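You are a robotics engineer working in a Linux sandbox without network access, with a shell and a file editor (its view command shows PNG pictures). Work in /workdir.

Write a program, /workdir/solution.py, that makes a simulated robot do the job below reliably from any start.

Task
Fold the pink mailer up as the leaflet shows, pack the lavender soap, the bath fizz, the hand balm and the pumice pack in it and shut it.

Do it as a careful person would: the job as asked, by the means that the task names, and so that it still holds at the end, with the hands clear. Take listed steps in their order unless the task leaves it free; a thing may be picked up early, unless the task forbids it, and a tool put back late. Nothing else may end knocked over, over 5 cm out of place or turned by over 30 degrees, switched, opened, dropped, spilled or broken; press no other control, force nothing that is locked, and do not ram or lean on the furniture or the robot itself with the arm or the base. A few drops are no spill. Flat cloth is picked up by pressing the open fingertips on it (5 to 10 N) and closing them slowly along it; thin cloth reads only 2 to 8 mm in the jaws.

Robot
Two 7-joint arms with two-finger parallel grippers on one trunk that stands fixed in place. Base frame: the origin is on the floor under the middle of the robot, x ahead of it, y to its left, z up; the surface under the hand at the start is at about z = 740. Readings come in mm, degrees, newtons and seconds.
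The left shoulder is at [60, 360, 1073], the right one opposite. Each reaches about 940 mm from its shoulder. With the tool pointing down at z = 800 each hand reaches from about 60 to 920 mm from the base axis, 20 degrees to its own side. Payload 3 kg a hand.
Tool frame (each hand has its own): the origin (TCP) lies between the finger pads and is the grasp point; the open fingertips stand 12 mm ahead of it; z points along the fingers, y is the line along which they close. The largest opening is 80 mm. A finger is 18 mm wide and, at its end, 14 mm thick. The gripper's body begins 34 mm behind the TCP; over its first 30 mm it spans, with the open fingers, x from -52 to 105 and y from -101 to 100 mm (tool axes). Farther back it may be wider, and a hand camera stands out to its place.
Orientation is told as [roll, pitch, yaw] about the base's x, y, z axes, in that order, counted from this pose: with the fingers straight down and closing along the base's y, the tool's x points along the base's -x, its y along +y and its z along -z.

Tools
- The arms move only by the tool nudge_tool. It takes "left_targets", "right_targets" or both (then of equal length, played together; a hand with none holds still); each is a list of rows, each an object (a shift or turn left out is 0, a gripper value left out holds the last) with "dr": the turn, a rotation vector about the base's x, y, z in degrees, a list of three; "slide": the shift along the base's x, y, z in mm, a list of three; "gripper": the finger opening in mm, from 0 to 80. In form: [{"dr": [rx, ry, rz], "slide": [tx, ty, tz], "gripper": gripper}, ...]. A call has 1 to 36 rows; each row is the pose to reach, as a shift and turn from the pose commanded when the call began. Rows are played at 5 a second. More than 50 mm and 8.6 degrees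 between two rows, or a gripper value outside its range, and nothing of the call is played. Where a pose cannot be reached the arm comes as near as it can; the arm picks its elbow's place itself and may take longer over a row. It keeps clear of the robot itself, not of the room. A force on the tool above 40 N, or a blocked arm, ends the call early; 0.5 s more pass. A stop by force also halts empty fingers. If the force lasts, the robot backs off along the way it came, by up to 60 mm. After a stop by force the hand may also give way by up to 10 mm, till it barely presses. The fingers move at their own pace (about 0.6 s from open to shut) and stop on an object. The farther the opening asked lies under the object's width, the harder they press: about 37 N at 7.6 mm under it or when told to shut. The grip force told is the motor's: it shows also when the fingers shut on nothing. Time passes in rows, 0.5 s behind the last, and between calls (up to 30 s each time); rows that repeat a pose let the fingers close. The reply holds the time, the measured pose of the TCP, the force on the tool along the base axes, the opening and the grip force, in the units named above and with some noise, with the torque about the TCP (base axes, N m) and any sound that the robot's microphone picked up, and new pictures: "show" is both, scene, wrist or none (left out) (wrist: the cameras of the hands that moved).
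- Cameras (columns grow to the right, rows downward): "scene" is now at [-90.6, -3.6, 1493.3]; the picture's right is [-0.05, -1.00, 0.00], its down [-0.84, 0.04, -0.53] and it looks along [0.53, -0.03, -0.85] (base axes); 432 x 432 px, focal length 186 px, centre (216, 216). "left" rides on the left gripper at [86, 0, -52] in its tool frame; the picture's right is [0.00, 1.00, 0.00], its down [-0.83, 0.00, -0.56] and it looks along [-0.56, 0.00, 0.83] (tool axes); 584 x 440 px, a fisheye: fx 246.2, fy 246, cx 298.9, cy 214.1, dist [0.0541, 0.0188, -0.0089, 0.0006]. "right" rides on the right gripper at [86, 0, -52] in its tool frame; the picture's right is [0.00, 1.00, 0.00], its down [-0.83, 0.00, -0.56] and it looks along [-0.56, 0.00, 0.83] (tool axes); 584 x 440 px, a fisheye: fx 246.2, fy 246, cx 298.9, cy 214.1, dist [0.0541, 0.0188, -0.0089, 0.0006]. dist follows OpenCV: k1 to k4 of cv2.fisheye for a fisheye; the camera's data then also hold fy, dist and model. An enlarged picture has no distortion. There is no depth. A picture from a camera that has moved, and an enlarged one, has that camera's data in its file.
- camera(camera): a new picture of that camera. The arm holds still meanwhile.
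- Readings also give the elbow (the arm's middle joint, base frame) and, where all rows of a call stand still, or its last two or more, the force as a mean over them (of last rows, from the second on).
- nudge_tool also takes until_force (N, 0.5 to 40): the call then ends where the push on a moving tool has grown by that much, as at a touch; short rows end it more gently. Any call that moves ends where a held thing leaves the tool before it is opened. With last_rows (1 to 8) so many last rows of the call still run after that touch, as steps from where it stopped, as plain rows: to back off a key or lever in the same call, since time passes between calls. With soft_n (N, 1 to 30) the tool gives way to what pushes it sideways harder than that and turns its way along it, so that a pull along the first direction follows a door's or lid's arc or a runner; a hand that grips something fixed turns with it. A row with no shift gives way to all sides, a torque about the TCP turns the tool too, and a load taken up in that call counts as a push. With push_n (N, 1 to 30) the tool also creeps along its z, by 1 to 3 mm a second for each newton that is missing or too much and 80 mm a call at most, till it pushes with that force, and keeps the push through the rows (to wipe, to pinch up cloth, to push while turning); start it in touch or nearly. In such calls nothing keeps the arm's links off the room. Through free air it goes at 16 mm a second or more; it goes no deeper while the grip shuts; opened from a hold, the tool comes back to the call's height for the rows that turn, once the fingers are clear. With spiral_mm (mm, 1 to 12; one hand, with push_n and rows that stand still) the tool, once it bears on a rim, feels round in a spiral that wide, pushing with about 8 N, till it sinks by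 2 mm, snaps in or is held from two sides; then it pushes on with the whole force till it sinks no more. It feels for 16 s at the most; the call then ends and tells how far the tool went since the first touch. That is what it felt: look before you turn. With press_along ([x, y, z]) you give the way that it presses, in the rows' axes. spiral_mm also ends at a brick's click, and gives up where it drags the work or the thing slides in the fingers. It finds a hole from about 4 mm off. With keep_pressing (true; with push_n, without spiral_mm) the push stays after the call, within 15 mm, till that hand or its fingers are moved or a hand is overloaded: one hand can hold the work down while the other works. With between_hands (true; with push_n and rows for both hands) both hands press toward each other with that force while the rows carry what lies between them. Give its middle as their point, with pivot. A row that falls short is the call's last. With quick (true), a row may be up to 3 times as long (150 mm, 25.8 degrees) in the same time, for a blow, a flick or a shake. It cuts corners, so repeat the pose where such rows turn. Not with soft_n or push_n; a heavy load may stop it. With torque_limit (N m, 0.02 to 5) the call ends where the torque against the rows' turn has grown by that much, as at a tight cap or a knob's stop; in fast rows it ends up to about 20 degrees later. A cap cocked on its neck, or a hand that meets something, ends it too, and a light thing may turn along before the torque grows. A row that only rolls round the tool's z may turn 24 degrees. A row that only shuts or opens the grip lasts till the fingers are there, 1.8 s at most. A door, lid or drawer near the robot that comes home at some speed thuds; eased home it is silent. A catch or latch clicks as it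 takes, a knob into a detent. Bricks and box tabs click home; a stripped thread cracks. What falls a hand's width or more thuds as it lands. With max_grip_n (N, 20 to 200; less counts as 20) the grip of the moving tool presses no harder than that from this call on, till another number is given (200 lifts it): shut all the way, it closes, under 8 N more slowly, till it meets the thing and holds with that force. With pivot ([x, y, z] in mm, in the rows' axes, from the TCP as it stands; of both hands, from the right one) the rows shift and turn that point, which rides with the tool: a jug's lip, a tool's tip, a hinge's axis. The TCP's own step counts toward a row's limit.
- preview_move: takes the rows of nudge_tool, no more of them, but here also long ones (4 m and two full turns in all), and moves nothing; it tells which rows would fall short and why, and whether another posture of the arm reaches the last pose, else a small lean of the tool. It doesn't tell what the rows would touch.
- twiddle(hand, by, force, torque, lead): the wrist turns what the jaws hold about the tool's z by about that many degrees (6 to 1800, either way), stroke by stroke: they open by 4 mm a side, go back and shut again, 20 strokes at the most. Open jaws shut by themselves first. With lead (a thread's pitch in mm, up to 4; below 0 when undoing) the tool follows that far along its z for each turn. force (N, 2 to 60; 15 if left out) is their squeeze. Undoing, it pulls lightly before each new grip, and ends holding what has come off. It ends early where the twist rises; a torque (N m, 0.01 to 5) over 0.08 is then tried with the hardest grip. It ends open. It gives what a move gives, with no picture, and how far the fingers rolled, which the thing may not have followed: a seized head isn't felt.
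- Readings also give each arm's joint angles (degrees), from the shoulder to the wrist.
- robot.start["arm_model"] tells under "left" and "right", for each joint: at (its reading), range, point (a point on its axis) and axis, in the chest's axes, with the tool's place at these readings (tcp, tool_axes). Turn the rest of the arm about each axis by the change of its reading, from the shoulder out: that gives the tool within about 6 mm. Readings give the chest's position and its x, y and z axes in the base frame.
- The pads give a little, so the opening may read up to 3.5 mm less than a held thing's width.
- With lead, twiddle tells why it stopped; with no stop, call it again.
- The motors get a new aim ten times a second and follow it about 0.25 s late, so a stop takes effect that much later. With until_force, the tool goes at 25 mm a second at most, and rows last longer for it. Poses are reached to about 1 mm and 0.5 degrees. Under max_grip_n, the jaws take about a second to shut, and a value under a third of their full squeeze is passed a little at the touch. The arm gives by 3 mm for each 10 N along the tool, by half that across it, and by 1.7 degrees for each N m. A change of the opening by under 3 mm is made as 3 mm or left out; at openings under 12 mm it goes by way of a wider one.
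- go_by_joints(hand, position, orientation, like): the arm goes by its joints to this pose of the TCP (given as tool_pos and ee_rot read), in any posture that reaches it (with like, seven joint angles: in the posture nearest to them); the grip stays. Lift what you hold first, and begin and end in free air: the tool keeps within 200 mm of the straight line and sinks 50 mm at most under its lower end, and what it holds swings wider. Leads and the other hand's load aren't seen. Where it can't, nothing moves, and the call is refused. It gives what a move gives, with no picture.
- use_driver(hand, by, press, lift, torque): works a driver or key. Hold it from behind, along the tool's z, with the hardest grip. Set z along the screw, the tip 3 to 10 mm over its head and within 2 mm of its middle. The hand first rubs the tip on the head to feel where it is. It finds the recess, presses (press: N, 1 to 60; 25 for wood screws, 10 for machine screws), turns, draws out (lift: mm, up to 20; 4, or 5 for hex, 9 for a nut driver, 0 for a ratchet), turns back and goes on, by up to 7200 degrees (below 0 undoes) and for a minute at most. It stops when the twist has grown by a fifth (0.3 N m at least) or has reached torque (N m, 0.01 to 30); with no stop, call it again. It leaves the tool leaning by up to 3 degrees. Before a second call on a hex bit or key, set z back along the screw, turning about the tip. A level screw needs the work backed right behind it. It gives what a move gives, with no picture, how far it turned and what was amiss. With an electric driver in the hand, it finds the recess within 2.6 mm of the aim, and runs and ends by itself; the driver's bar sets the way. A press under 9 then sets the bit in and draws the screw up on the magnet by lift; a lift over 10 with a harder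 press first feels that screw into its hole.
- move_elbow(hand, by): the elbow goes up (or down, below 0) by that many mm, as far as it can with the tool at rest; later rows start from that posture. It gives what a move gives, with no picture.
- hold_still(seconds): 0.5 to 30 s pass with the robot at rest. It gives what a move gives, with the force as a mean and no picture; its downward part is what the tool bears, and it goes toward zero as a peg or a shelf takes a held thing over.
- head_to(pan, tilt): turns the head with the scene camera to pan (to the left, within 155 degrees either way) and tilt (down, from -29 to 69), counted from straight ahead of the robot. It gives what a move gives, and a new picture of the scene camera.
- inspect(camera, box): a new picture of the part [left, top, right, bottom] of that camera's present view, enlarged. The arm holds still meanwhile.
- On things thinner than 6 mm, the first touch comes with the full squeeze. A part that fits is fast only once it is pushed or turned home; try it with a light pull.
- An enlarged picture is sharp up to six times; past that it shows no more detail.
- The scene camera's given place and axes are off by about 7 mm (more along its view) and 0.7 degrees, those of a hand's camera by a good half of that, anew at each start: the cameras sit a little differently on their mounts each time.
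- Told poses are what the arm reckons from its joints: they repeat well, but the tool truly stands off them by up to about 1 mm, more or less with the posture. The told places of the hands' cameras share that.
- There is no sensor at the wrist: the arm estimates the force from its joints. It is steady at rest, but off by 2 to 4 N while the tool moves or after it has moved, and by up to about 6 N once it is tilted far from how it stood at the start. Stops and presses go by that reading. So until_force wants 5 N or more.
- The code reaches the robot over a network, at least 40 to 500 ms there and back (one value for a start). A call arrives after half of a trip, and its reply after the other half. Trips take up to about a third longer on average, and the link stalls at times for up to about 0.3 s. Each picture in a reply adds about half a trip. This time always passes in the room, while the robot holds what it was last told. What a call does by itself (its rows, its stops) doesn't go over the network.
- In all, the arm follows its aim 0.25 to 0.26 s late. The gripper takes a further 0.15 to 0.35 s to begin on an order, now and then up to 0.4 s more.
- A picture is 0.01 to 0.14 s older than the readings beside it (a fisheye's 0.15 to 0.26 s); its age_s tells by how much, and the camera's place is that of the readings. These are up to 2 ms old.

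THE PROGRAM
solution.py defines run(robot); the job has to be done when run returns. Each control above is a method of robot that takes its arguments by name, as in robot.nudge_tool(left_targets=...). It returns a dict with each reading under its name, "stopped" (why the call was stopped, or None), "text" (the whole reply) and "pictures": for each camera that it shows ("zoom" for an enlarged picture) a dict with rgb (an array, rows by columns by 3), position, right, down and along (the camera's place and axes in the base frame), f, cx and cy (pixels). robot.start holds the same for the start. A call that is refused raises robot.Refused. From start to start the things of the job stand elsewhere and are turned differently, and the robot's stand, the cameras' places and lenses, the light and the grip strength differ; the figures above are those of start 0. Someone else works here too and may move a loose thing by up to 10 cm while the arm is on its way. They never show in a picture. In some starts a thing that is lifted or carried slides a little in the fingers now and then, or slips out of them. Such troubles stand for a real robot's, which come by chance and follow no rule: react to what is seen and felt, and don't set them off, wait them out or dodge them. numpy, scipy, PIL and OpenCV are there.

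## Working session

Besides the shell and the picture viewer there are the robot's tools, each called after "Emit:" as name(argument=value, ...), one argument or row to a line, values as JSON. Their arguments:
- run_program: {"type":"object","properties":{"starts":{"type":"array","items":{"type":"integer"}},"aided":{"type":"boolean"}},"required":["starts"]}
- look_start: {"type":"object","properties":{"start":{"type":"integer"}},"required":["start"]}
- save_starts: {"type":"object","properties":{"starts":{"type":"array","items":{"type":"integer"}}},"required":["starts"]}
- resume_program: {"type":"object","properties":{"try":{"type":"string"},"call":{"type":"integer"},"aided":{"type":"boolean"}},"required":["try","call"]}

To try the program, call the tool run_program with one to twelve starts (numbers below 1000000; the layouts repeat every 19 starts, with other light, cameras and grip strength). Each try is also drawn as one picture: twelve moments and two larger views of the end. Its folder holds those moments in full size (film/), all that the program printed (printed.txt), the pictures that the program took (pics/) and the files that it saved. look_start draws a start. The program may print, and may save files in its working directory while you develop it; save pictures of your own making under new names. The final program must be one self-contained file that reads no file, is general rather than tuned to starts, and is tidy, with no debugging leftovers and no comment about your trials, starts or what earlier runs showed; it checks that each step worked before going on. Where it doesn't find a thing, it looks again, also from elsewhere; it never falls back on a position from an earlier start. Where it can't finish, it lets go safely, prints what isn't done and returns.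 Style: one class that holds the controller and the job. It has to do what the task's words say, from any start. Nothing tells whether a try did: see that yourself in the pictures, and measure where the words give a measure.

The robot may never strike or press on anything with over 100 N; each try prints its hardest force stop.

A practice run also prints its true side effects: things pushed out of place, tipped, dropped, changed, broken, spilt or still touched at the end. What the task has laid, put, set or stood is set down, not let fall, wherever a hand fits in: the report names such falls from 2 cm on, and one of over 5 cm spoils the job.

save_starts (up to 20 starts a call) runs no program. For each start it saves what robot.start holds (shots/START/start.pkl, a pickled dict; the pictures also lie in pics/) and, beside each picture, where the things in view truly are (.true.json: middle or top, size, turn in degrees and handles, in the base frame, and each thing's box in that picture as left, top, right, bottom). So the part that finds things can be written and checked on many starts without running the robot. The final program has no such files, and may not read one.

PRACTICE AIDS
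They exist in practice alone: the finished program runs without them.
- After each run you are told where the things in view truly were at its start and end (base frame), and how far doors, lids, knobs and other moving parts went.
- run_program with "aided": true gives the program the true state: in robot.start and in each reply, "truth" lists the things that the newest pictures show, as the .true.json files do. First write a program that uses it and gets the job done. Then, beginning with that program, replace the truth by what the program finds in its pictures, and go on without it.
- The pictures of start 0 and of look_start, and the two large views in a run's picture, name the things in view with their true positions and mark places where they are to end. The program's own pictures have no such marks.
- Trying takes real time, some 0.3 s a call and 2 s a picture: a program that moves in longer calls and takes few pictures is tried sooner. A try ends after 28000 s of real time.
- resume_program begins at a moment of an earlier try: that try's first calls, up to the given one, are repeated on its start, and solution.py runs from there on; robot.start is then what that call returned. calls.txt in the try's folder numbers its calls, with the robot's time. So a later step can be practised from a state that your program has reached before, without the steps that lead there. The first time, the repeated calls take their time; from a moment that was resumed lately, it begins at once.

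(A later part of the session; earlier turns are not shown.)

```bash
cd /workdir; for s in 19 20 21 22 23 24 25 27 28 30 33 36; do echo "-- $s"; grep -E "get_under_front:97[12]|pin_front:9(78|79|81)|raise_back:1000" runs/077_start$s/log.txt | head -5 | cut -c9-175; done; grep -n "def pin_front" solution.py
```

```text
-- 19
 get_under_front:971 R[-8 13 10.2] F[2 -1 19] w79.7 L[40 -90 25.8] F[1 0 -4] w0.0 box[2 4 5 3] fr=32 ba=20 
 pin_front:978 L[41 -21 15.8] F[-1 -0 12] w0.0 q[-39 67 56] box[3 16 0 8] fr=134 ba=15 
 get_under_front:971 R[-9 14 6.8] F[2 -2 12] w79.7 L[40 -90 26.6] F[1 2 0] w0.0 box[-0 -2 0 0] fr=68 ba=12 
 pin_front:978 L[40 -23 32.5] F[-1 -2 6] w0.0 q[11 41 10] box[-0 1 0 0] fr=138 ba=13 fe-=-7 fe+=-7 TOUCH
 pin_front:981 R[-10 60 99.8] F[1 -1 -1] w79.8 q[10 24 30] box[-0 1 0 0] fr=143 fe-=-16 ba=16 
-- 20
 get_under_front:971 R[-10 13 8.8] F[-0 -2 18] w79.9 L[40 -89 24.5] F[0 -3 -1] w0.0 box[1 5 4 3] fr=33 ba=18 
 pin_front:978 L[40 -23 23.9] F[1 -2 6] w0.0 q[-49 64 56] box[1 12 0 5] fr=131 ba=15 TOUCH
 pin_front:981 R[-9 60 99.9] F[-2 1 -2] w79.9 q[17 17 31] box[1 12 0 5] fr=138 fe-=-4 ba=16 fe+=-4 
 raise_back:1000 R[25 91 184.4] F[-1 5 0] w0.0 box[1 10 2 5] fr=139 fe-=-6 li=9 ba=75 fe+=-6 
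-- 21
 get_under_front:971 R[-9 13 8.9] F[1 -2 17] w79.9 L[40 -89 25.9] F[1 -2 -1] w0.0 box[0 4 4 3] fr=35 ba=18 
 pin_front:978 L[41 -21 24.8] F[1 -1 6] w0.0 q[-44 63 57] box[1 12 0 5] fr=130 ba=14 TOUCH
 pin_front:981 R[-8 60 99.9] F[-0 1 1] w80.0 q[12 19 33] box[1 12 0 5] fr=137 fe-=-3 ba=16 fe+=-3 
 raise_back:1000 R[25 92 184.2] F[2 3 4] w0.0 box[1 10 2 5] fr=138 fe-=-5 li=9 ba=75 fe+=-5 
-- 22
 get_under_front:971 L[-8 14 9.0] F[1 -3 17] w80.0 R[40 -89 25.2] F[2 -4 -4] w0.0 box[2 6 4 3] fr=32 ba=19 
 pin_front:978 R[40 -22 20.6] F[2 -3 4] w0.0 q[-44 66 57] box[-0 25 0 9] fr=108 ba=16 TOUCH
 pin_front:981 L[-9 58 100.6] F[0 2 0] w80.0 q[-1 24 42] box[-4 42 17 11] fr=69 ba=18 
 raise_back:1000 L[26 91 184.7] F[2 1 -0] w0.0 box[-4 40 17 11] fr=69 ba=18 
 get_under_front:971 L[-11 15 6.9] F[-1 2 16] w79.7 R[40 -89 26.3] F[0 -2 1] w0.0 box[-0 -2 0 0] fr=69 ba=8 
-- 23
 get_under_front:971 R[-9 13 9.3] F[2 -2 19] w79.9 L[40 -90 25.3] F[2 -3 -6] w0.0 box[1 4 4 3] fr=34 ba=19 
 pin_front:978 L[40 -23 19.1] F[3 -1 0] w0.0 q[-42 61 55] box[-1 29 0 10] fr=98 ba=17 TOUCH
 pin_front:981 R[-10 60 99.4] F[1 1 0] w80.1 q[11 20 33] box[-5 41 16 12] fr=70 ba=18 
 raise_back:1000 R[25 90 184.4] F[1 0 3] w0.0 box[-5 39 16 12] fr=70 ba=18 
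 get_under_front:971 R[-10 15 6.6] F[-4 2 13] w79.4 L[40 -89 26.9] F[2 -1 -2] w0.0 box[-1 -3 0 -0] fr=70 ba=8 
-- 24
 get_under_front:971 L[-7 13 9.5] F[2 -3 16] w79.9 R[40 -89 25.5] F[-0 -2 -0] w0.0 box[3 5 5 4] fr=32 ba=20 
 pin_front:978 R[41 -22 15.1] F[-3 -3 13] w0.0 q[-18 44 38] box[4 16 0 9] fr=132 ba=14 
 get_under_front:971 L[-10 15 6.7] F[0 0 11] w80.1 R[40 -89 26.1] F[-2 1 2] w0.0 box[0 -3 0 -0] fr=68 ba=12 
 pin_front:978 R[40 -22 33.2] F[-4 -2 9] w0.0 q[15 38 7] box[1 2 0 1] fr=138 ba=12 fe+=-7 fe-=-7 TOUCH
 pin_front:981 L[-10 60 99.2] F[1 -1 -1] w80.1 q[15 21 30] box[1 2 0 1] fr=143 fe+=-14 ba=16 
-- 25
 get_under_front:971 R[-9 13 9.7] F[0 -2 21] w80.0 L[40 -89 25.1] F[-3 -1 -4] w0.0 box[1 6 4 4] fr=32 ba=20 
 pin_front:978 L[41 -22 25.1] F[-3 -2 5] w0.0 q[-31 54 50] box[1 13 0 6] fr=128 ba=15 TOUCH
 pin_front:981 R[-9 58 100.3] F[-0 2 -1] w80.0 q[-2 26 40] box[1 13 0 6] fr=136 ba=16 
 raise_back:1000 R[26 90 185.5] F[-2 4 -2] w0.0 box[1 10 3 6] fr=138 fe-=-5 li=9 ba=75 fe+=-5 
-- 27
 get_under_front:971 L[-9 13 9.2] F[-0 -1 19] w79.4 R[40 -89 25.7] F[1 -2 -5] w0.0 box[2 1 4 3] fr=37 ba=18 
 pin_front:978 R[41 -21 24.7] F[0 -1 4] w0.0 q[-46 65 58] box[3 12 0 7] fr=129 ba=14 TOUCH
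 pin_front:981 L[-10 60 99.7] F[-1 2 1] w79.7 q[12 19 32] box[3 13 0 7] fr=136 ba=15 
 raise_back:1000 L[25 91 184.7] F[-3 5 1] w0.0 box[2 8 3 9] fr=139 fe+=-7 li=9 ba=75 fe-=-7 
-- 28
 get_under_front:971 R[-9 13 9.3] F[3 -4 22] w79.8 L[40 -89 25.9] F[2 -3 -6] w0.0 box[1 4 4 3] fr=35 ba=18 
 pin_front:978 L[40 -21 25.4] F[0 -2 2] w0.0 q[-46 66 58] box[2 12 0 6] fr=131 ba=14 TOUCH
 pin_front:981 R[-10 60 99.3] F[2 -1 0] w80.0 q[12 19 32] box[2 12 0 6] fr=136 ba=16 
 raise_back:1000 R[25 91 184.5] F[3 4 1] w0.0 box[1 10 3 6] fr=138 fe-=-4 li=9 ba=74 fe+=-4 
-- 30
 get_under_front:971 L[-8 14 8.6] F[2 -2 18] w79.8 R[39 -89 25.5] F[-0 -3 -3] w0.0 box[2 5 3 3] fr=36 ba=17 
 pin_front:978 R[40 -21 25.1] F[-2 -1 5] w0.0 q[-46 61 56] box[2 11 0 5] fr=132 ba=14 TOUCH
 pin_front:981 L[-10 59 99.8] F[1 1 -1] w80.1 q[18 17 30] box[2 11 0 5] fr=138 fe+=-4 ba=16 fe-=-4 
 raise_back:1000 L[25 90 184.7] F[1 3 -3] w0.0 box[2 9 2 5] fr=139 fe+=-6 li=9 ba=76 fe-=-6 
-- 33
 get_under_front:971 L[-8 13 9.0] F[1 -4 17] w79.2 R[40 -89 26.0] F[-1 -1 -4] w0.0 box[0 2 4 4] fr=36 ba=18 
 pin_front:978 R[40 -23 18.4] F[-2 0 3] w0.0 q[-35 53 52] box[-3 31 1 12] fr=90 ba=17 TOUCH
 pin_front:981 L[-10 59 99.5] F[-1 -1 0] w79.4 q[12 21 33] box[-6 41 16 12] fr=70 ba=18 
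 raise_back:1000 L[26 90 184.9] F[1 -1 1] w0.0 box[-6 39 16 12] fr=70 ba=18 
 get_under_front:971 L[-11 14 6.5] F[-2 -1 10] w79.7 R[40 -89 26.7] F[-2 1 1] w0.0 box[-2 -3 0 0] fr=70 ba=8 
-- 36
 get_under_front:971 L[-8 13 9.4] F[2 -2 19] w79.9 R[41 -88 25.3] F[-0 -1 -5] w0.0 box[2 4 4 4] fr=34 ba=19 
 pin_front:978 R[42 -22 24.0] F[-0 -1 5] w0.0 q[12 33 10] box[3 14 0 7] fr=127 ba=15 TOUCH
 pin_front:981 L[-10 60 98.6] F[1 1 -2] w79.9 q[-2 24 42] box[3 14 0 7] fr=135 ba=16 
 raise_back:1000 L[25 91 184.5] F[0 3 -2] w0.0 box[3 12 5 7] fr=137 li=9 fe+=-4 ba=74 fe-=-4 
975:    def pin_front(self):
```

```bash
cd /workdir; awk '/^== 6 /,/^== 8 /' runs/077_start36/log.txt | grep -v -E "home|tidied|let_go|elbow|^    q" | cut -c1-175 | head -64
```

```text
== 6 fold in the first back ear call 132 t=230
133 t236 fold_back_ear:1089 R[130 32 24.5] F[-0 -1 -1] w79.9 box[1 -1 1 0] fr=90 fe+=86 
134 t239 fold_back_ear:1090 R[93 -2 24.4] F[4 -1 -1] w40.3 box[0 -1 1 1] fe+=121 be+=111 fr=90 
135 t243 fold_back_ear:1091 R[196 10 118.0] F[-0 -1 -0] w40.0 box[2 -1 1 0] fr=90 ba=82 be+=55 
136 t246 fold_back_ear:1092 R[196 39 24.1] F[-0 1 0] w79.9 box[2 -1 1 0] fr=90 be+=55 fe+=86 
137 t248 push_ear:1061 R[119 32 24.9] F[1 -0 0] w79.8 box[1 -0 1 1] be+=153 fe+=86 fr=90 
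139 t255 fold_back_ear:1095 R[195 9 98.5] F[-0 -0 -1] w79.9 box[1 -1 1 0] fr=90 be+=87 
# f11 check_ear:1051 ok=1 seen 0.66 n356 cpu0.5 at[470 -3 -90] err[1.1 1.5 -0.3] fr=90/90(0.7) ba=74/?(0.6) li=-5/?(0.2) fe+=88/?(0.2) be+=86/87(0.7)
== 7 fold up the first side call 142 t=255
143 t257 free_front:1029 L[-71 -53 23.9] F[0 -1 0] w35.8 box[1 -1 0 0] fr=81 be+=87 
144 t258 free_front:1031 L[-69 -52 112.5] F[-1 -1 -2] w35.8 q[-39 35 74] box[1 -1 0 0] fr=81 be+=87 fe+=86 
# f12 steady_lid:1108 ok=1 seen 0.70 n419 cpu0.3 at[470 -3 -90] err[0.9 1.4 -0.2] fr=81/81(0.8) ba=73/?(0.6) li=-3/?(0.2) fe+=87/86(0.3) be+=86/87(0.5)
148 t263 take_lid:1101 L[-70 98 135.1] F[-3 2 -0] w55.9 q[-54 81 74] box[1 -1 0 0] li=-6 be+=87 fe+=86 
149 t264 take_lid:1102 L[-70 98 134.9] F[-2 2 0] w2.9 q[-54 81 74] box[0 -1 2 -0] li=-4 be+=87 fe+=86 
150 t267 steady_lid:1111 L[-69 57 143.4] F[-1 1 9] w2.9 q[-59 75 72] box[0 1 1 -0] li=-6 be+=87 fe+=86 
# f13 steady_lid:1114 ok=1 seen 0.84 n368 cpu0.3 at[472 -3 -91] err[0.9 0.7 -0.1] fr=81/?(0.9) ba=91/?(0.7) li=-4/-6(0.2) fe+=88/86(0.6) be+=86/87(0.7)
154 t271 lift_side:1131 L[-109 55 159.6] F[-2 2 -1] w2.9 q[-71 88 73] R[249 -11 41.9] F[1 -2 0] w0.0 box[-5 -2 39 1] li=-5 ba=90 ou-=3 
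155 t272 lift_side:1132 R[205 -11 42.1] F[2 -3 -1] w0.0 box[-5 -2 39 0] li=-5 fe+=86 be+=87 ba=90 
156 t273 lift_side:1133 L[-70 55 143.3] F[-1 3 9] w2.9 q[-58 72 72] R[187 -11 55.3] F[3 -2 -1] w0.0 box[1 -3 1 0] in+=9 to+=9 ou+=34 li=-3 fe+=86 be+=87 
157 t275 lift_side:1135 R[121 -11 90.5] F[3 -1 0] w49.3 box[1 -4 1 0] in+=13 to+=19 li=-3 
158 t277 lift_side:1136 R[79 -11 45.1] F[0 -2 2] w49.7 box[0 -4 0 0] in+=44 to+=72 li=-3 fr=81 
159 t279 first_side:1192 L[-69 45 143.5] F[-3 -0 8] w2.9 box[1 -3 0 -0] in+=44 to+=72 li=3 fr=81 
160 t281 latch_side:1161 R[86 -11 21.0] F[-1 -2 3] w27.2 box[-0 -2 1 -0] in+=80 to+=77 fr=82 NOTE stopped in row 5 (right hand): the held thing left the tool; the commanded po
161 t282 latch_side:1161 L[-71 46 143.6] F[0 1 1] w2.9 box[-1 -1 1 -0] in+=80 to+=78 fr=82 
162 t283 latch_side:1161 R[87 -10 22.3] F[-3 -2 1] w27.2 box[-1 -0 1 -0] in+=80 to+=78 fr=82 
163 t286 latch_side:1162 R[94 -10 17.5] F[-4 -0 0] w9.1 box[-1 1 1 -0] in+=111 to+=69 fr=82 
164 t288 latch_side:1168 R[94 -10 16.9] F[1 -6 23] w9.2 box[-1 0 0 0] in+=111 to+=69 fr=82 
165 t290 latch_side:1169 R[93 -10 17.2] F[-1 -0 0] w16.4 box[-2 0 1 0] in+=106 to+=69 fr=82 
166 t292 latch_side:1170 R[93 -10 16.7] F[-2 -3 20] w16.2 box[-2 1 0 0] in+=105 to+=70 fr=82 
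167 t294 latch_side:1173 R[94 -10 17.8] F[-4 1 -1] w9.1 box[-1 0 1 0] in+=111 to+=69 fr=82 
168 t296 latch_side:1167 R[94 -10 17.4] F[-3 -0 0] w10.6 box[-1 1 1 0] in+=111 to+=69 fr=82 
169 t298 latch_side:1168 R[94 -10 16.9] F[1 -7 26] w10.6 box[-1 0 0 0] in+=108 to+=71 fr=82 
170 t301 latch_side:1169 R[93 -10 17.4] F[-1 -1 -1] w15.8 box[-2 1 1 0] in+=106 to+=69 fr=82 
171 t302 latch_side:1170 R[93 -9 17.0] F[-1 -4 19] w15.8 box[-2 1 0 0] in+=106 to+=70 fr=82 
172 t304 latch_side:1173 R[94 -10 17.7] F[-2 -0 -1] w9.2 box[-2 1 1 0] in+=111 to+=69 fr=82 
173 t306 latch_side:1168 R[94 -10 17.1] F[4 -8 33] w9.2 box[-1 1 0 0] in+=110 to+=70 fr=82 
174 t309 latch_side:1169 R[93 -10 17.3] F[-1 -1 0] w16.4 box[-2 1 1 0] in+=106 to+=69 fr=81 
175 t310 latch_side:1170 R[93 -10 17.0] F[-2 -4 20] w16.2 box[-2 1 0 0] in+=105 to+=70 fr=81 
176 t312 latch_side:1173 R[94 -10 17.9] F[-3 -0 -2] w9.2 box[-1 1 1 0] in+=111 to+=69 fr=81 
177 t314 latch_side:1167 R[94 -10 17.6] F[-3 -0 0] w9.4 box[-1 1 1 0] in+=111 to+=69 fr=81 
178 t316 latch_side:1168 R[94 -10 16.8] F[2 -5 28] w9.7 box[-1 1 0 0] in+=109 to+=70 fr=81 
179 t319 latch_side:1169 R[93 -10 17.4] F[-1 -1 -0] w15.7 box[-2 1 1 0] in+=107 to+=68 fr=81 
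180 t320 latch_side:1170 R[93 -10 16.9] F[-1 -4 20] w15.8 box[-2 1 0 0] in+=106 to+=70 fr=81 
181 t323 latch_side:1173 R[93 -10 17.6] F[-3 -1 -1] w9.1 box[-2 1 1 0] in+=111 to+=69 fr=81 
182 t325 latch_side:1167 R[94 -10 17.8] F[-3 -1 -1] w10.9 box[-1 1 1 0] in+=111 to+=69 fr=81 
183 t327 latch_side:1168 R[94 -10 16.8] F[2 -6 29] w10.6 box[-1 1 0 0] in+=108 to+=71 fr=82 
184 t330 latch_side:1169 R[93 -10 17.2] F[-1 -1 1] w15.8 box[-2 1 1 0] in+=106 to+=69 fr=82 
185 t331 latch_side:1170 R[93 -10 16.8] F[-1 -3 21] w16.0 box[-2 2 0 0] in+=105 to+=70 fr=82 
186 t333 latch_side:1173 R[93 -11 17.7] F[-4 0 0] w9.2 box[-1 1 1 0] in+=111 to+=69 fr=82 
187 t335 latch_side:1167 R[94 -11 17.8] F[-2 -0 -0] w11.6 box[-1 1 1 0] in+=110 to+=69 fr=81 
188 t337 latch_side:1168 R[94 -10 16.9] F[4 -8 30] w11.3 box[-1 1 0 0] in+=108 to+=71 fr=82 
189 t340 latch_side:1169 R[93 -10 17.2] F[-0 -1 4] w15.7 box[-2 2 0 0] in+=109 to+=70 fr=82 
190 t341 latch_side:1170 R[94 -10 17.0] F[1 -7 22] w15.7 box[-2 2 0 0] in+=108 to+=71 fr=82 
191 t343 latch_side:1173 R[94 -10 17.5] F[-4 -2 0] w9.2 box[-1 2 1 0] in+=110 to+=70 fr=82 
192 t345 latch_side:1174 R[100 -26 109.9] F[1 -0 -2] w30.2 box[-1 1 1 0] in+=66 to+=44 fe+=86 ou+=51 
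193 t346 free_lid:1117 L[-73 53 145.4] F[-1 2 -2] w2.9 q[-59 71 71] box[-2 0 2 0] in+=66 to+=44 fe+=86 ou+=51 be+=87 
194 t348 free_lid:1118 L[-72 53 145.3] F[-1 3 -2] w55.7 q[-59 71 71] box[-2 0 0 0] in+=66 to+=44 fe+=86 ou+=51 be+=87 
195 t349 free_lid:1120 L[-129 54 187.1] F[-1 1 -3] w55.7 q[-71 71 79] box[-2 -0 0 0] in+=66 to+=44 fe+=86 ou+=51 be+=87 fr=81 
197 t353 free_lid:1122 L[-191 -51 195.5] F[1 -1 0] w55.7 q[-44 -39 72] box[-2 -0 0 0] in+=66 to+=44 fe+=86 ou+=51 be+=87 fr=81 ba=83 
# f14 check_side:1182 ok=1 seen 0.82 n564 cpu1.2 at[474 -1 -91] err[1.8 0.8 -0.0] li=-0/?(0.4)
!! FAILED fold up the first side RuntimeError('the side has sprung open')
# f15 insist:1312 ok=1 seen 0.83 n567 cpu0.3 at[474 -0 -91] err[1.7 1.0 -0.0] fr=80/?(0.9) ba=83/?(0.3) li=-0/?(0.4) ou+=50/51(0.6) to+=47/44(0.8) in+=64/66(0.5)
209 t371 take_lid:1101 L[-72 71 144.1] F[-2 1 -2] w55.7 box[1 -2 0 0] ba=83 fr=81 
210 t373 take_lid:1102 L[-72 71 144.3] F[-2 3 -1] w2.9 box[1 -0 1 -0] ba=82 fr=81 
```

```bash
cd /workdir; awk '/^== 6 /,/^== 8 /' runs/077_start36/log.txt | grep -v -E "home|tidied|let_go|elbow|^    q" | cut -c1-150 | sed -n '65,92p'; for s in 19 20 21 24 25 27 28 30 36; do echo "-- $s"; grep -E "^== (7|10) |FAILED fold|latch_side:11(62|68|70)" runs/077_start$s/log.txt | awk '/1162/{print} /click/{print} /^==/{print} /FAILED/{print} /1168/&&!/click/{printf "   x"}' | cut -c1-160 | sed 's/latch_side://; s/NOTE//'; done
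```

```text
211 t375 steady_lid:1111 L[-72 59 145.4] F[-2 1 8] w2.9 box[1 1 1 -0] li=-3 ba=89 fr=81 
# f16 steady_lid:1114 ok=1 seen 0.81 n420 cpu0.3 at[476 0 -91] err[1.6 1.6 -0.0] fr=80/81(0.9) ba=89/89(0.0) li=-2/-3(0.2) ou+=49/?(0.8) to+=48/?(0.8)
215 t378 raise_side:1149 R[124 -10 60.0] F[0 -1 -0] w79.5 box[2 -2 1 0] to+=44 in+=66 ou+=51 fe+=86 be+=87 li=-3 
216 t381 raise_side:1150 R[80 -10 46.3] F[1 -1 0] w51.7 box[1 -2 1 0] in+=71 to+=48 ou+=85 li=-3 fr=81 
217 t382 first_side:1192 L[-73 45 145.3] F[-0 2 7] w2.9 box[1 -1 1 -1] in+=72 to+=48 ou+=84 li=3 fr=81 
218 t384 latch_side:1161 R[87 -10 22.2] F[-1 -2 1] w26.7 box[-1 -1 0 -1] in+=94 to+=64 li=3 fr=81 
219 t387 latch_side:1162 R[94 -10 17.3] F[-3 -0 -0] w9.2 box[-0 0 1 -1] in+=111 to+=69 li=3 fr=81 
220 t389 latch_side:1168 R[95 -10 17.1] F[5 -9 26] w9.2 box[0 0 0 -1] in+=110 to+=70 li=3 fr=81 
221 t391 latch_side:1169 R[95 -10 17.3] F[-1 -1 0] w16.4 box[0 0 1 -1] in+=106 to+=69 li=3 fr=81 
222 t392 latch_side:1170 R[94 -10 16.9] F[3 -7 20] w16.2 box[0 0 0 -1] in+=104 to+=71 li=3 fr=81 
223 t395 latch_side:1173 R[95 -10 17.9] F[-0 1 -0] w9.1 box[0 0 1 -1] in+=111 to+=69 li=3 fr=81 
224 t397 latch_side:1167 R[95 -11 18.0] F[2 -0 -0] w9.4 box[0 1 1 -1] in+=111 to+=69 li=3 fr=81 
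225 t399 latch_side:1168 R[95 -10 16.2] F[6 -7 22] w10.4 box[0 1 0 -1] in+=103 to+=76 li=3 fr=82 
226 t401 latch_side:1169 R[95 -10 16.6] F[1 -1 2] w15.5 box[0 1 0 -1] in+=105 to+=74 li=3 fr=82 
227 t402 latch_side:1170 R[94 -10 15.8] F[3 -3 16] w15.5 box[0 1 0 -1] in+=99 to+=80 li=3 fr=82 NOTE heard: click
228 t405 latch_side:1173 R[95 -10 17.4] F[0 -0 -2] w9.2 box[-0 1 1 0] in+=100 to+=80 li=3 fr=88 
229 t407 latch_side:1168 R[95 -10 15.8] F[6 -8 26] w9.4 box[-0 1 0 0] in+=100 to+=81 li=3 fr=88 
230 t409 latch_side:1169 R[95 -10 15.9] F[-1 -0 -0] w16.4 box[-0 1 1 0] in+=98 to+=81 li=3 fr=88 
231 t410 latch_side:1170 R[94 -10 14.7] F[2 -5 15] w16.4 box[-0 1 0 0] li=3 fr=88 
232 t412 latch_side:1174 R[100 -26 110.1] F[-0 -1 -1] w30.4 box[0 1 0 0] li=3 
233 t413 free_lid:1117 L[-73 52 145.3] F[-2 2 -0] w2.8 box[0 1 1 0]  
234 t415 free_lid:1118 L[-72 54 145.4] F[-2 2 -2] w55.7 box[0 1 0 0]  
235 t416 free_lid:1120 L[-128 54 187.1] F[-1 3 -2] w55.7 box[0 1 0 0] fr=88 
236 t418 free_lid:1122 L[-190 -52 195.4] F[1 -0 -1] w55.7 box[0 1 0 0] fr=88 ba=91 
# f17 check_side:1182 ok=1 seen 0.90 n532 cpu0.2 at[478 1 -91] err[1.0 0.7 -0.2] li=-0/?(0.4)
== 8 fold in the second front ear call 241 t=424
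-- 19
== 7 fold up the first side call 163 t=277
184 t306 1162 L[96 -10 19.1] F[-1 2 4] w9.1 box[0 -1 1 -0] in-=109 to-=71 li=6 fr=86 
185 t308 1168 L[95 -9 15.7] F[4 -6 22] w9.4 box[0 -1 0 -0] in-=97 to-=84 li=5 fr=88  heard: click
== 10 fold up the second side call 220 t=363
227 t377 1162 R[95 -9 18.9] F[0 1 5] w9.1 box[-1 -3 1 -0] in+=108 to+=72 fr=87 
228 t379 1168 R[95 -9 15.8] F[3 -3 24] w9.4 box[-1 -3 1 -0] in+=99 to+=82 fr=87  heard: click
-- 20
== 7 fold up the first side call 128 t=232
147 t261 1162 L[95 -10 17.2] F[-2 1 -0] w9.2 box[-0 -1 1 -0] in-=111 to-=69 fr=83 
   x   x   x   x   x   x!! FAILED fold up the first side RuntimeError('the side has sprung open')
203 t362 1162 L[94 -10 17.1] F[-2 1 0] w9.2 box[-0 2 1 -0] in-=111 to-=69 fr=82 
   x   x   x   x   x   x!! FAILED fold up the first side RuntimeError('the side has sprung open')
257 t459 1162 L[94 -10 17.1] F[-1 3 -1] w9.2 box[-0 -0 1 -1] in-=111 to-=69 li=3 fr=82 
   x260 t465 1170 L[94 -9 16.0] F[1 -2 17] w16.2 box[-0 -0 0 -0] in-=99 to-=80 li=3 fr=82  heard: click
   x== 10 fold up the second side call 296 t=528
305 t544 1162 R[96 -9 18.3] F[-2 1 3] w9.2 box[0 -0 1 -0] in+=109 to+=71 fr=87 
306 t547 1168 R[95 -9 17.1] F[4 -3 26] w9.2 box[0 -0 1 -0] in+=98 to+=82 fr=87  heard: click
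-- 21
== 7 fold up the first side call 143 t=272
162 t306 1162 L[95 -10 17.5] F[-1 1 -1] w9.1 box[0 -2 1 -1] in-=111 to-=69 fr=83 
   x== 10 fold up the second side call 198 t=375
207 t395 1162 R[95 -10 18.3] F[-0 2 3] w9.2 box[0 -2 1 -0] in+=110 to+=70 fr=87 
208 t397 1168 R[95 -9 15.8] F[2 -5 23] w9.4 box[0 -2 1 -0] in+=98 to+=82 fr=88  heard: click
-- 24
== 7 fold up the first side call 199 t=344
218 t375 1162 R[95 -11 17.2] F[2 -1 7] w13.6 box[1 -1 1 -0] in+=102 to+=72 li=3 fr=85 
   x221 t381 1170 R[94 -10 15.0] F[6 -4 23] w16.3 box[1 -1 0 -0] fr=86  heard: click
== 10 fold up the second side call 254 t=439
261 t456 1162 L[94 -10 19.7] F[-5 -2 4] w9.2 box[-1 -1 1 -1] in-=109 to-=71 fr=87 
262 t459 1168 L[94 -9 15.3] F[-3 -3 22] w9.5 box[-1 -1 1 -1] in-=97 to-=83 fr=88  heard: click
-- 25
== 7 fold up the first side call 143 t=260
164 t292 1162 L[94 -10 18.2] F[-6 2 -0] w9.0 box[-1 -1 1 0] in-=110 to-=70 fr=82 
   x167 t298 1170 L[93 -9 15.6] F[-3 -1 18] w16.4 box[-3 0 1 -0] in-=96 to-=83 li=3 fr=83  heard: click
== 10 fold up the second side call 200 t=356
207 t372 1162 R[94 -10 20.0] F[-2 1 5] w9.4 box[-0 -2 1 -0] in+=105 to+=75 in-=94 to-=85 fr=87 
208 t374 1168 R[94 -9 17.1] F[2 -4 27] w9.4 box[-0 -2 1 -0] in-=94 to-=85 fr=88  heard: click
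-- 27
== 7 fold up the first side call 142 t=232
161 t260 1162 R[95 -10 17.1] F[-1 2 -0] w9.0 box[0 -0 1 -0] in+=111 to+=69 li=3 fr=83 
   x164 t266 1170 R[94 -9 15.3] F[2 -1 16] w16.4 box[1 -1 0 0] in+=94 to+=85 li=3 fr=83  heard: click
== 10 fold up the second side call 197 t=319
204 t333 1162 L[95 -9 21.2] F[-4 -1 8] w9.3 box[-0 -1 1 -1] in-=107 to-=73 in+=93 to+=86 fr=87 
205 t336 1168 L[94 -9 17.3] F[1 -3 26] w9.6 box[-0 -1 1 -1] in+=93 to+=86 fr=88  heard: click
-- 28
== 7 fold up the first side call 161 t=290
182 t325 1162 L[93 -9 18.9] F[-6 1 2] w9.2 box[-2 2 1 0] in-=111 to-=69 fr=83 
   x   x   x   x   x   x!! FAILED fold up the first side RuntimeError('the side has sprung open')
240 t439 1162 L[95 -10 17.6] F[-2 1 -3] w9.2 box[-0 0 1 -0] in-=110 to-=70 fr=82 
   x246 t452 1168 L[94 -10 14.9] F[2 -7 18] w11.1 box[-0 1 0 0] in-=95 to-=84 li=3 fr=83  heard: click
== 10 fold up the second side call 279 t=511
286 t528 1162 R[95 -10 19.9] F[-2 -1 9] w9.2 box[-0 -3 1 -0] in+=110 to+=70 fr=87 
287 t531 1168 R[94 -9 15.6] F[3 -4 26] w9.4 box[-0 -3 1 -0] in+=97 to+=84 fr=88  heard: click
-- 30
== 7 fold up the first side call 129 t=249
150 t283 1162 R[93 -9 18.7] F[-7 2 6] w9.3 box[-2 -0 1 0] in+=110 to+=70 fr=83 
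151 t285 1168 R[93 -9 15.6] F[-2 1 23] w9.3 box[-2 -0 0 0] in+=95 to+=85 fr=88  heard: click
== 10 fold up the second side call 186 t=348
193 t365 1162 L[94 -9 19.8] F[-2 1 3] w9.3 box[-0 -1 1 -0] in-=110 to-=70 fr=87 
194 t368 1168 L[94 -9 15.4] F[1 -2 22] w9.3 box[-1 -1 1 -0] in-=96 to-=84 fr=88  heard: click
-- 36
== 7 fold up the first side call 142 t=255
163 t286 1162 R[94 -10 17.5] F[-4 -0 0] w9.1 box[-1 1 1 -0] in+=111 to+=69 fr=82 
   x   x   x   x   x   x!! FAILED fold up the first side RuntimeError('the side has sprung open')
219 t387 1162 R[94 -10 17.3] F[-3 -0 -0] w9.2 box[-0 0 1 -1] in+=111 to+=69 li=3 fr=81 
   x   x227 t402 1170 R[94 -10 15.8] F[3 -3 16] w15.5 box[0 1 0 -1] in+=99 to+=80 li=3 fr=82  heard: click
   x== 10 fold up the second side call 262 t=463
269 t478 1162 L[94 -10 19.4] F[-3 1 2] w9.2 box[-1 -1 1 -0] in-=105 to-=75 fr=87 
270 t480 1168 L[94 -9 15.5] F[1 -3 22] w9.5 box[-1 -1 0 -0] in-=95 to-=86 fr=88  heard: click
```

```bash
cd /workdir; grep -H -E "passed its limit|blocked|other arm|out of reach" runs/077_*/log.txt | grep -v "elbow" | sed 's/runs.077_start//; s/.log.txt//' | cut -c1-250; echo; grep -H "latch_side:1170" runs/077_*/log.txt | grep -v -E "to[+-]=(69|7[0-9])" | sed 's/runs.077_start//; s/.log.txt//; s/latch_side://' | cut -c1-130; echo; awk '/^== 12 /,/^== 13 /' runs/077_start20/log.txt | grep -v -E "^    q" | cut -c1-150 | sed 's/ fr=8.*NOTE/ NOTE/' | head -48
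```

```text
19: 64 t77 lay_out:901 L[142 116 0.7] F[1 -0 2] w8.2 box[-0 2 0 0]  NOTE stopped in row 7 (left hand): the force on the tool passed its limit at 40 N (the readings are from after the stop); the commanded pose is now the measured one
19: 98 t147 let_go:461 L[50 -59 63.5] F[-2 0 2] w16.0 box[5 17 2 10] fr=68 ba=16 NOTE stopped in row 2 (right hand): the force on the tool passed its limit at 40 N (the readings are from after the stop); the commanded pose is now the measured one

19:187 t311 1170 L[94 -8 14.7] F[2 -2 14] w16.3 box[0 -1 0 0] li=5 fr=88 
19:230 t382 1170 R[94 -8 14.7] F[1 -2 15] w16.3 box[-0 -3 1 -0] fr=88 
20:260 t465 1170 L[94 -9 16.0] F[1 -2 17] w16.2 box[-0 -0 0 -0] in-=99 to-=80 li=3 fr=82 NOTE heard: click
20:265 t476 1170 L[94 -9 14.8] F[2 -1 14] w15.5 box[-0 0 0 -0] li=3 fr=88 
20:308 t550 1170 R[94 -8 14.6] F[2 -0 14] w16.5 box[-0 -0 1 -0] fr=88 
21:165 t312 1170 L[94 -10 14.6] F[0 -5 17] w16.4 box[0 -2 0 -1] fr=88 
21:210 t401 1170 R[94 -9 14.7] F[-0 -1 15] w16.4 box[-0 -3 1 0] fr=88 
24:221 t381 1170 R[94 -10 15.0] F[6 -4 23] w16.3 box[1 -1 0 -0] fr=86 NOTE heard: click
24:264 t463 1170 L[93 -8 14.4] F[0 1 11] w16.5 box[-2 -1 1 -0] fr=88 
25:167 t298 1170 L[93 -9 15.6] F[-3 -1 18] w16.4 box[-3 0 1 -0] in-=96 to-=83 li=3 fr=83 NOTE heard: click
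25:210 t378 1170 R[94 -8 15.1] F[1 -1 13] w16.4 box[-1 -2 1 -0] in-=94 to-=85 fr=88 
27:164 t266 1170 R[94 -9 15.3] F[2 -1 16] w16.4 box[1 -1 0 0] in+=94 to+=85 li=3 fr=83 NOTE heard: click
27:207 t339 1170 L[94 -8 14.7] F[-1 2 11] w16.4 box[-1 -2 1 -1] in+=93 to+=86 fr=88 
28:248 t456 1170 L[94 -10 14.7] F[-0 -5 12] w16.4 box[-0 2 0 0] li=3 fr=88 
28:289 t534 1170 R[94 -9 14.9] F[0 -2 16] w16.4 box[-1 -3 1 -0] fr=88 
30:153 t289 1170 R[93 -9 14.7] F[-4 1 16] w16.5 box[-4 0 1 0] li=3 fr=88 
30:196 t371 1170 L[94 -9 14.9] F[-1 -0 14] w16.5 box[-1 -1 1 -0] fr=88 
36:227 t402 1170 R[94 -10 15.8] F[3 -3 16] w15.5 box[0 1 0 -1] in+=99 to+=80 li=3 fr=82 NOTE heard: click
36:231 t410 1170 R[94 -10 14.7] F[2 -5 15] w16.4 box[-0 1 0 0] li=3 fr=88 
36:272 t484 1170 L[93 -9 14.7] F[0 -1 14] w16.5 box[-2 -1 1 0] fr=88 

== 12 pack the bath fizz call 330 t=578
331 t582 pick:775 L[-404 132 90.0] F[-0 1 1] w59.4 box[1 -2 0 0]  
  spot bath fizz [614 412 63] true[613 409 749 -116 0]
333 t583 pick:782 L[-399 127 31.6] F[-2 0 1] w59.4 box[1 -2 0 0]  
334 t585 pick:783 L[-398 127 7.1] F[-2 -1 -0] w59.4 box[1 -2 0 0]  
335 t587 pick:784 L[-398 127 7.1] F[-2 -1 -0] w38.9 box[1 -2 0 0]  
336 t588 pick:786 L[-398 127 35.2] F[-1 -0 1] w38.9 box[1 -2 0 0]  
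337 t589 pack:839 L[-393 122 34.4] F[-3 -0 1] w18.2 box[1 -2 0 0]  NOTE stopped in row 1 (left hand): the held thing left the tool; the commanded pose
!! FAILED pack the bath fizz RuntimeError('stopped in row 1 (left hand): the held thing left the tool; the commanded pose is now the measured one')
338 t590 home:440 R[336 -52 279.8] F[1 -1 -1] w30.4 box[1 -2 0 0]  
339 t591 let_go:459 L[-392 122 34.4] F[-3 -1 1] w15.8 box[1 -2 0 0]  
340 t592 let_go:460 L[-393 122 89.3] F[-3 1 1] w15.8 box[1 -2 0 0]  
341 t594 let_go:461 L[-418 122 240.5] F[-1 1 -0] w15.8 box[1 -2 0 0] li=-3 
342 t596 home:440 L[-324 -53 280.4] F[-3 1 -1] w15.8 box[1 -2 0 0]  
# f25 insist:1312 ok=1 seen 0.81 n492 cpu0.2 at[482 6 -90] err[2.0 0.7 -0.1] li=-3/?(0.4)
  packed bath fizz False [-404 134 9 63 0]
346 t598 find_gifts:713 L[-324 -53 280.4] F[-3 1 -1] w15.8 R[336 -52 279.8] F[1 -1 -0] w30.4 box[1 -2 0 0]  
  spot bath fizz [614 409 63] true[614 409 749 -117 0]
351 t602 pick:775 L[-403 131 90.6] F[-1 0 1] w60.1 box[1 -2 0 0]  
  spot bath fizz [614 412 63] true[614 409 749 -117 0]
353 t604 pick:782 L[-398 127 32.6] F[-3 2 1] w60.1 box[1 -2 0 0]  
354 t605 pick:783 L[-398 127 7.9] F[-1 1 1] w60.1 box[1 -2 0 0]  
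355 t607 pick:784 L[-398 127 8.0] F[-1 1 1] w38.9 box[1 -2 0 0]  
356 t608 pick:786 L[-398 127 35.7] F[-2 1 1] w33.0 box[1 -2 0 0]  
357 t609 pack:839 L[-395 125 35.6] F[-2 1 1] w18.2 box[1 -2 0 0]  NOTE stopped in row 1 (left hand): the held thing left the tool; the commanded pose 
!! FAILED pack the bath fizz RuntimeError('stopped in row 1 (left hand): the held thing left the tool; the commanded pose is now the measured one')
358 t610 home:440 R[336 -52 279.8] F[-1 -1 0] w30.4 box[1 -2 0 0]  
359 t611 let_go:459 L[-395 124 35.6] F[-2 1 1] w15.8 box[1 -2 0 0]  
360 t613 let_go:460 L[-395 124 90.8] F[-1 2 0] w15.8 box[1 -2 0 0]  
361 t615 let_go:461 L[-420 125 239.1] F[-3 1 -0] w15.8 box[1 -2 0 0] li=-3 
362 t617 home:440 L[-323 -52 279.6] F[-2 -0 -0] w15.8 box[1 -2 0 0]  
# f26 insist:1312 ok=1 seen 0.80 n492 cpu0.2 at[482 6 -90] err[2.0 0.8 -0.1] li=-3/?(0.4)
  packed bath fizz False [-403 131 9 62 0]
366 t620 find_gifts:713 L[-323 -52 279.2] F[-2 0 -0] w15.8 R[336 -52 279.8] F[-0 -1 -1] w30.4 box[1 -2 0 0]  
  spot bath fizz [612 408 60] true[611 408 749 -118 0]
371 t624 pick:775 L[-403 130 90.2] F[-1 1 1] w59.7 box[1 -2 0 0]  
  spot bath fizz [613 411 61] true[611 408 749 -118 0]
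373 t625 pick:782 L[-397 126 30.9] F[-2 1 1] w59.7 box[1 -2 0 0]  
374 t627 pick:783 L[-397 126 6.9] F[-2 1 2] w59.7 box[1 -2 0 0]  
375 t629 pick:784 L[-397 126 6.8] F[-2 1 2] w38.9 box[1 -2 0 0]  
376 t630 pick:786 L[-397 126 34.9] F[-1 -0 0] w38.9 box[1 -2 0 0]  
377 t632 pack:839 L[-253 -22 34.4] F[-2 -0 0] w18.2 box[1 -2 0 0] NOTE stopped in row 8 (left hand): the held thing left the tool; t
!! FAILED pack the bath fizz RuntimeError('stopped in row 8 (left hand): the held thing left the tool; the commanded pose is now the measured one')
378 t633 home:440 R[336 -52 279.8] F[1 -1 -1] w30.4 box[1 -2 0 0] fr=89 ba=90 li=-3 
379 t635 let_go:459 L[-253 -22 34.4] F[-2 -0 0] w15.8 box[1 -2 0 0] fr=89 ba=90 li=-3 
380 t636 let_go:460 L[-253 -22 89.6] F[-2 1 -1] w15.8 box[1 -2 0 0] li=-3 fr=89 ba=90 
381 t638 let_go:461 L[-279 -23 240.4] F[-2 1 -1] w15.8 box[1 -2 0 0] li=-3 
382 t639 home:440 L[-324 -52 279.8] F[-2 1 0] w15.8 box[1 -2 0 0]  
```

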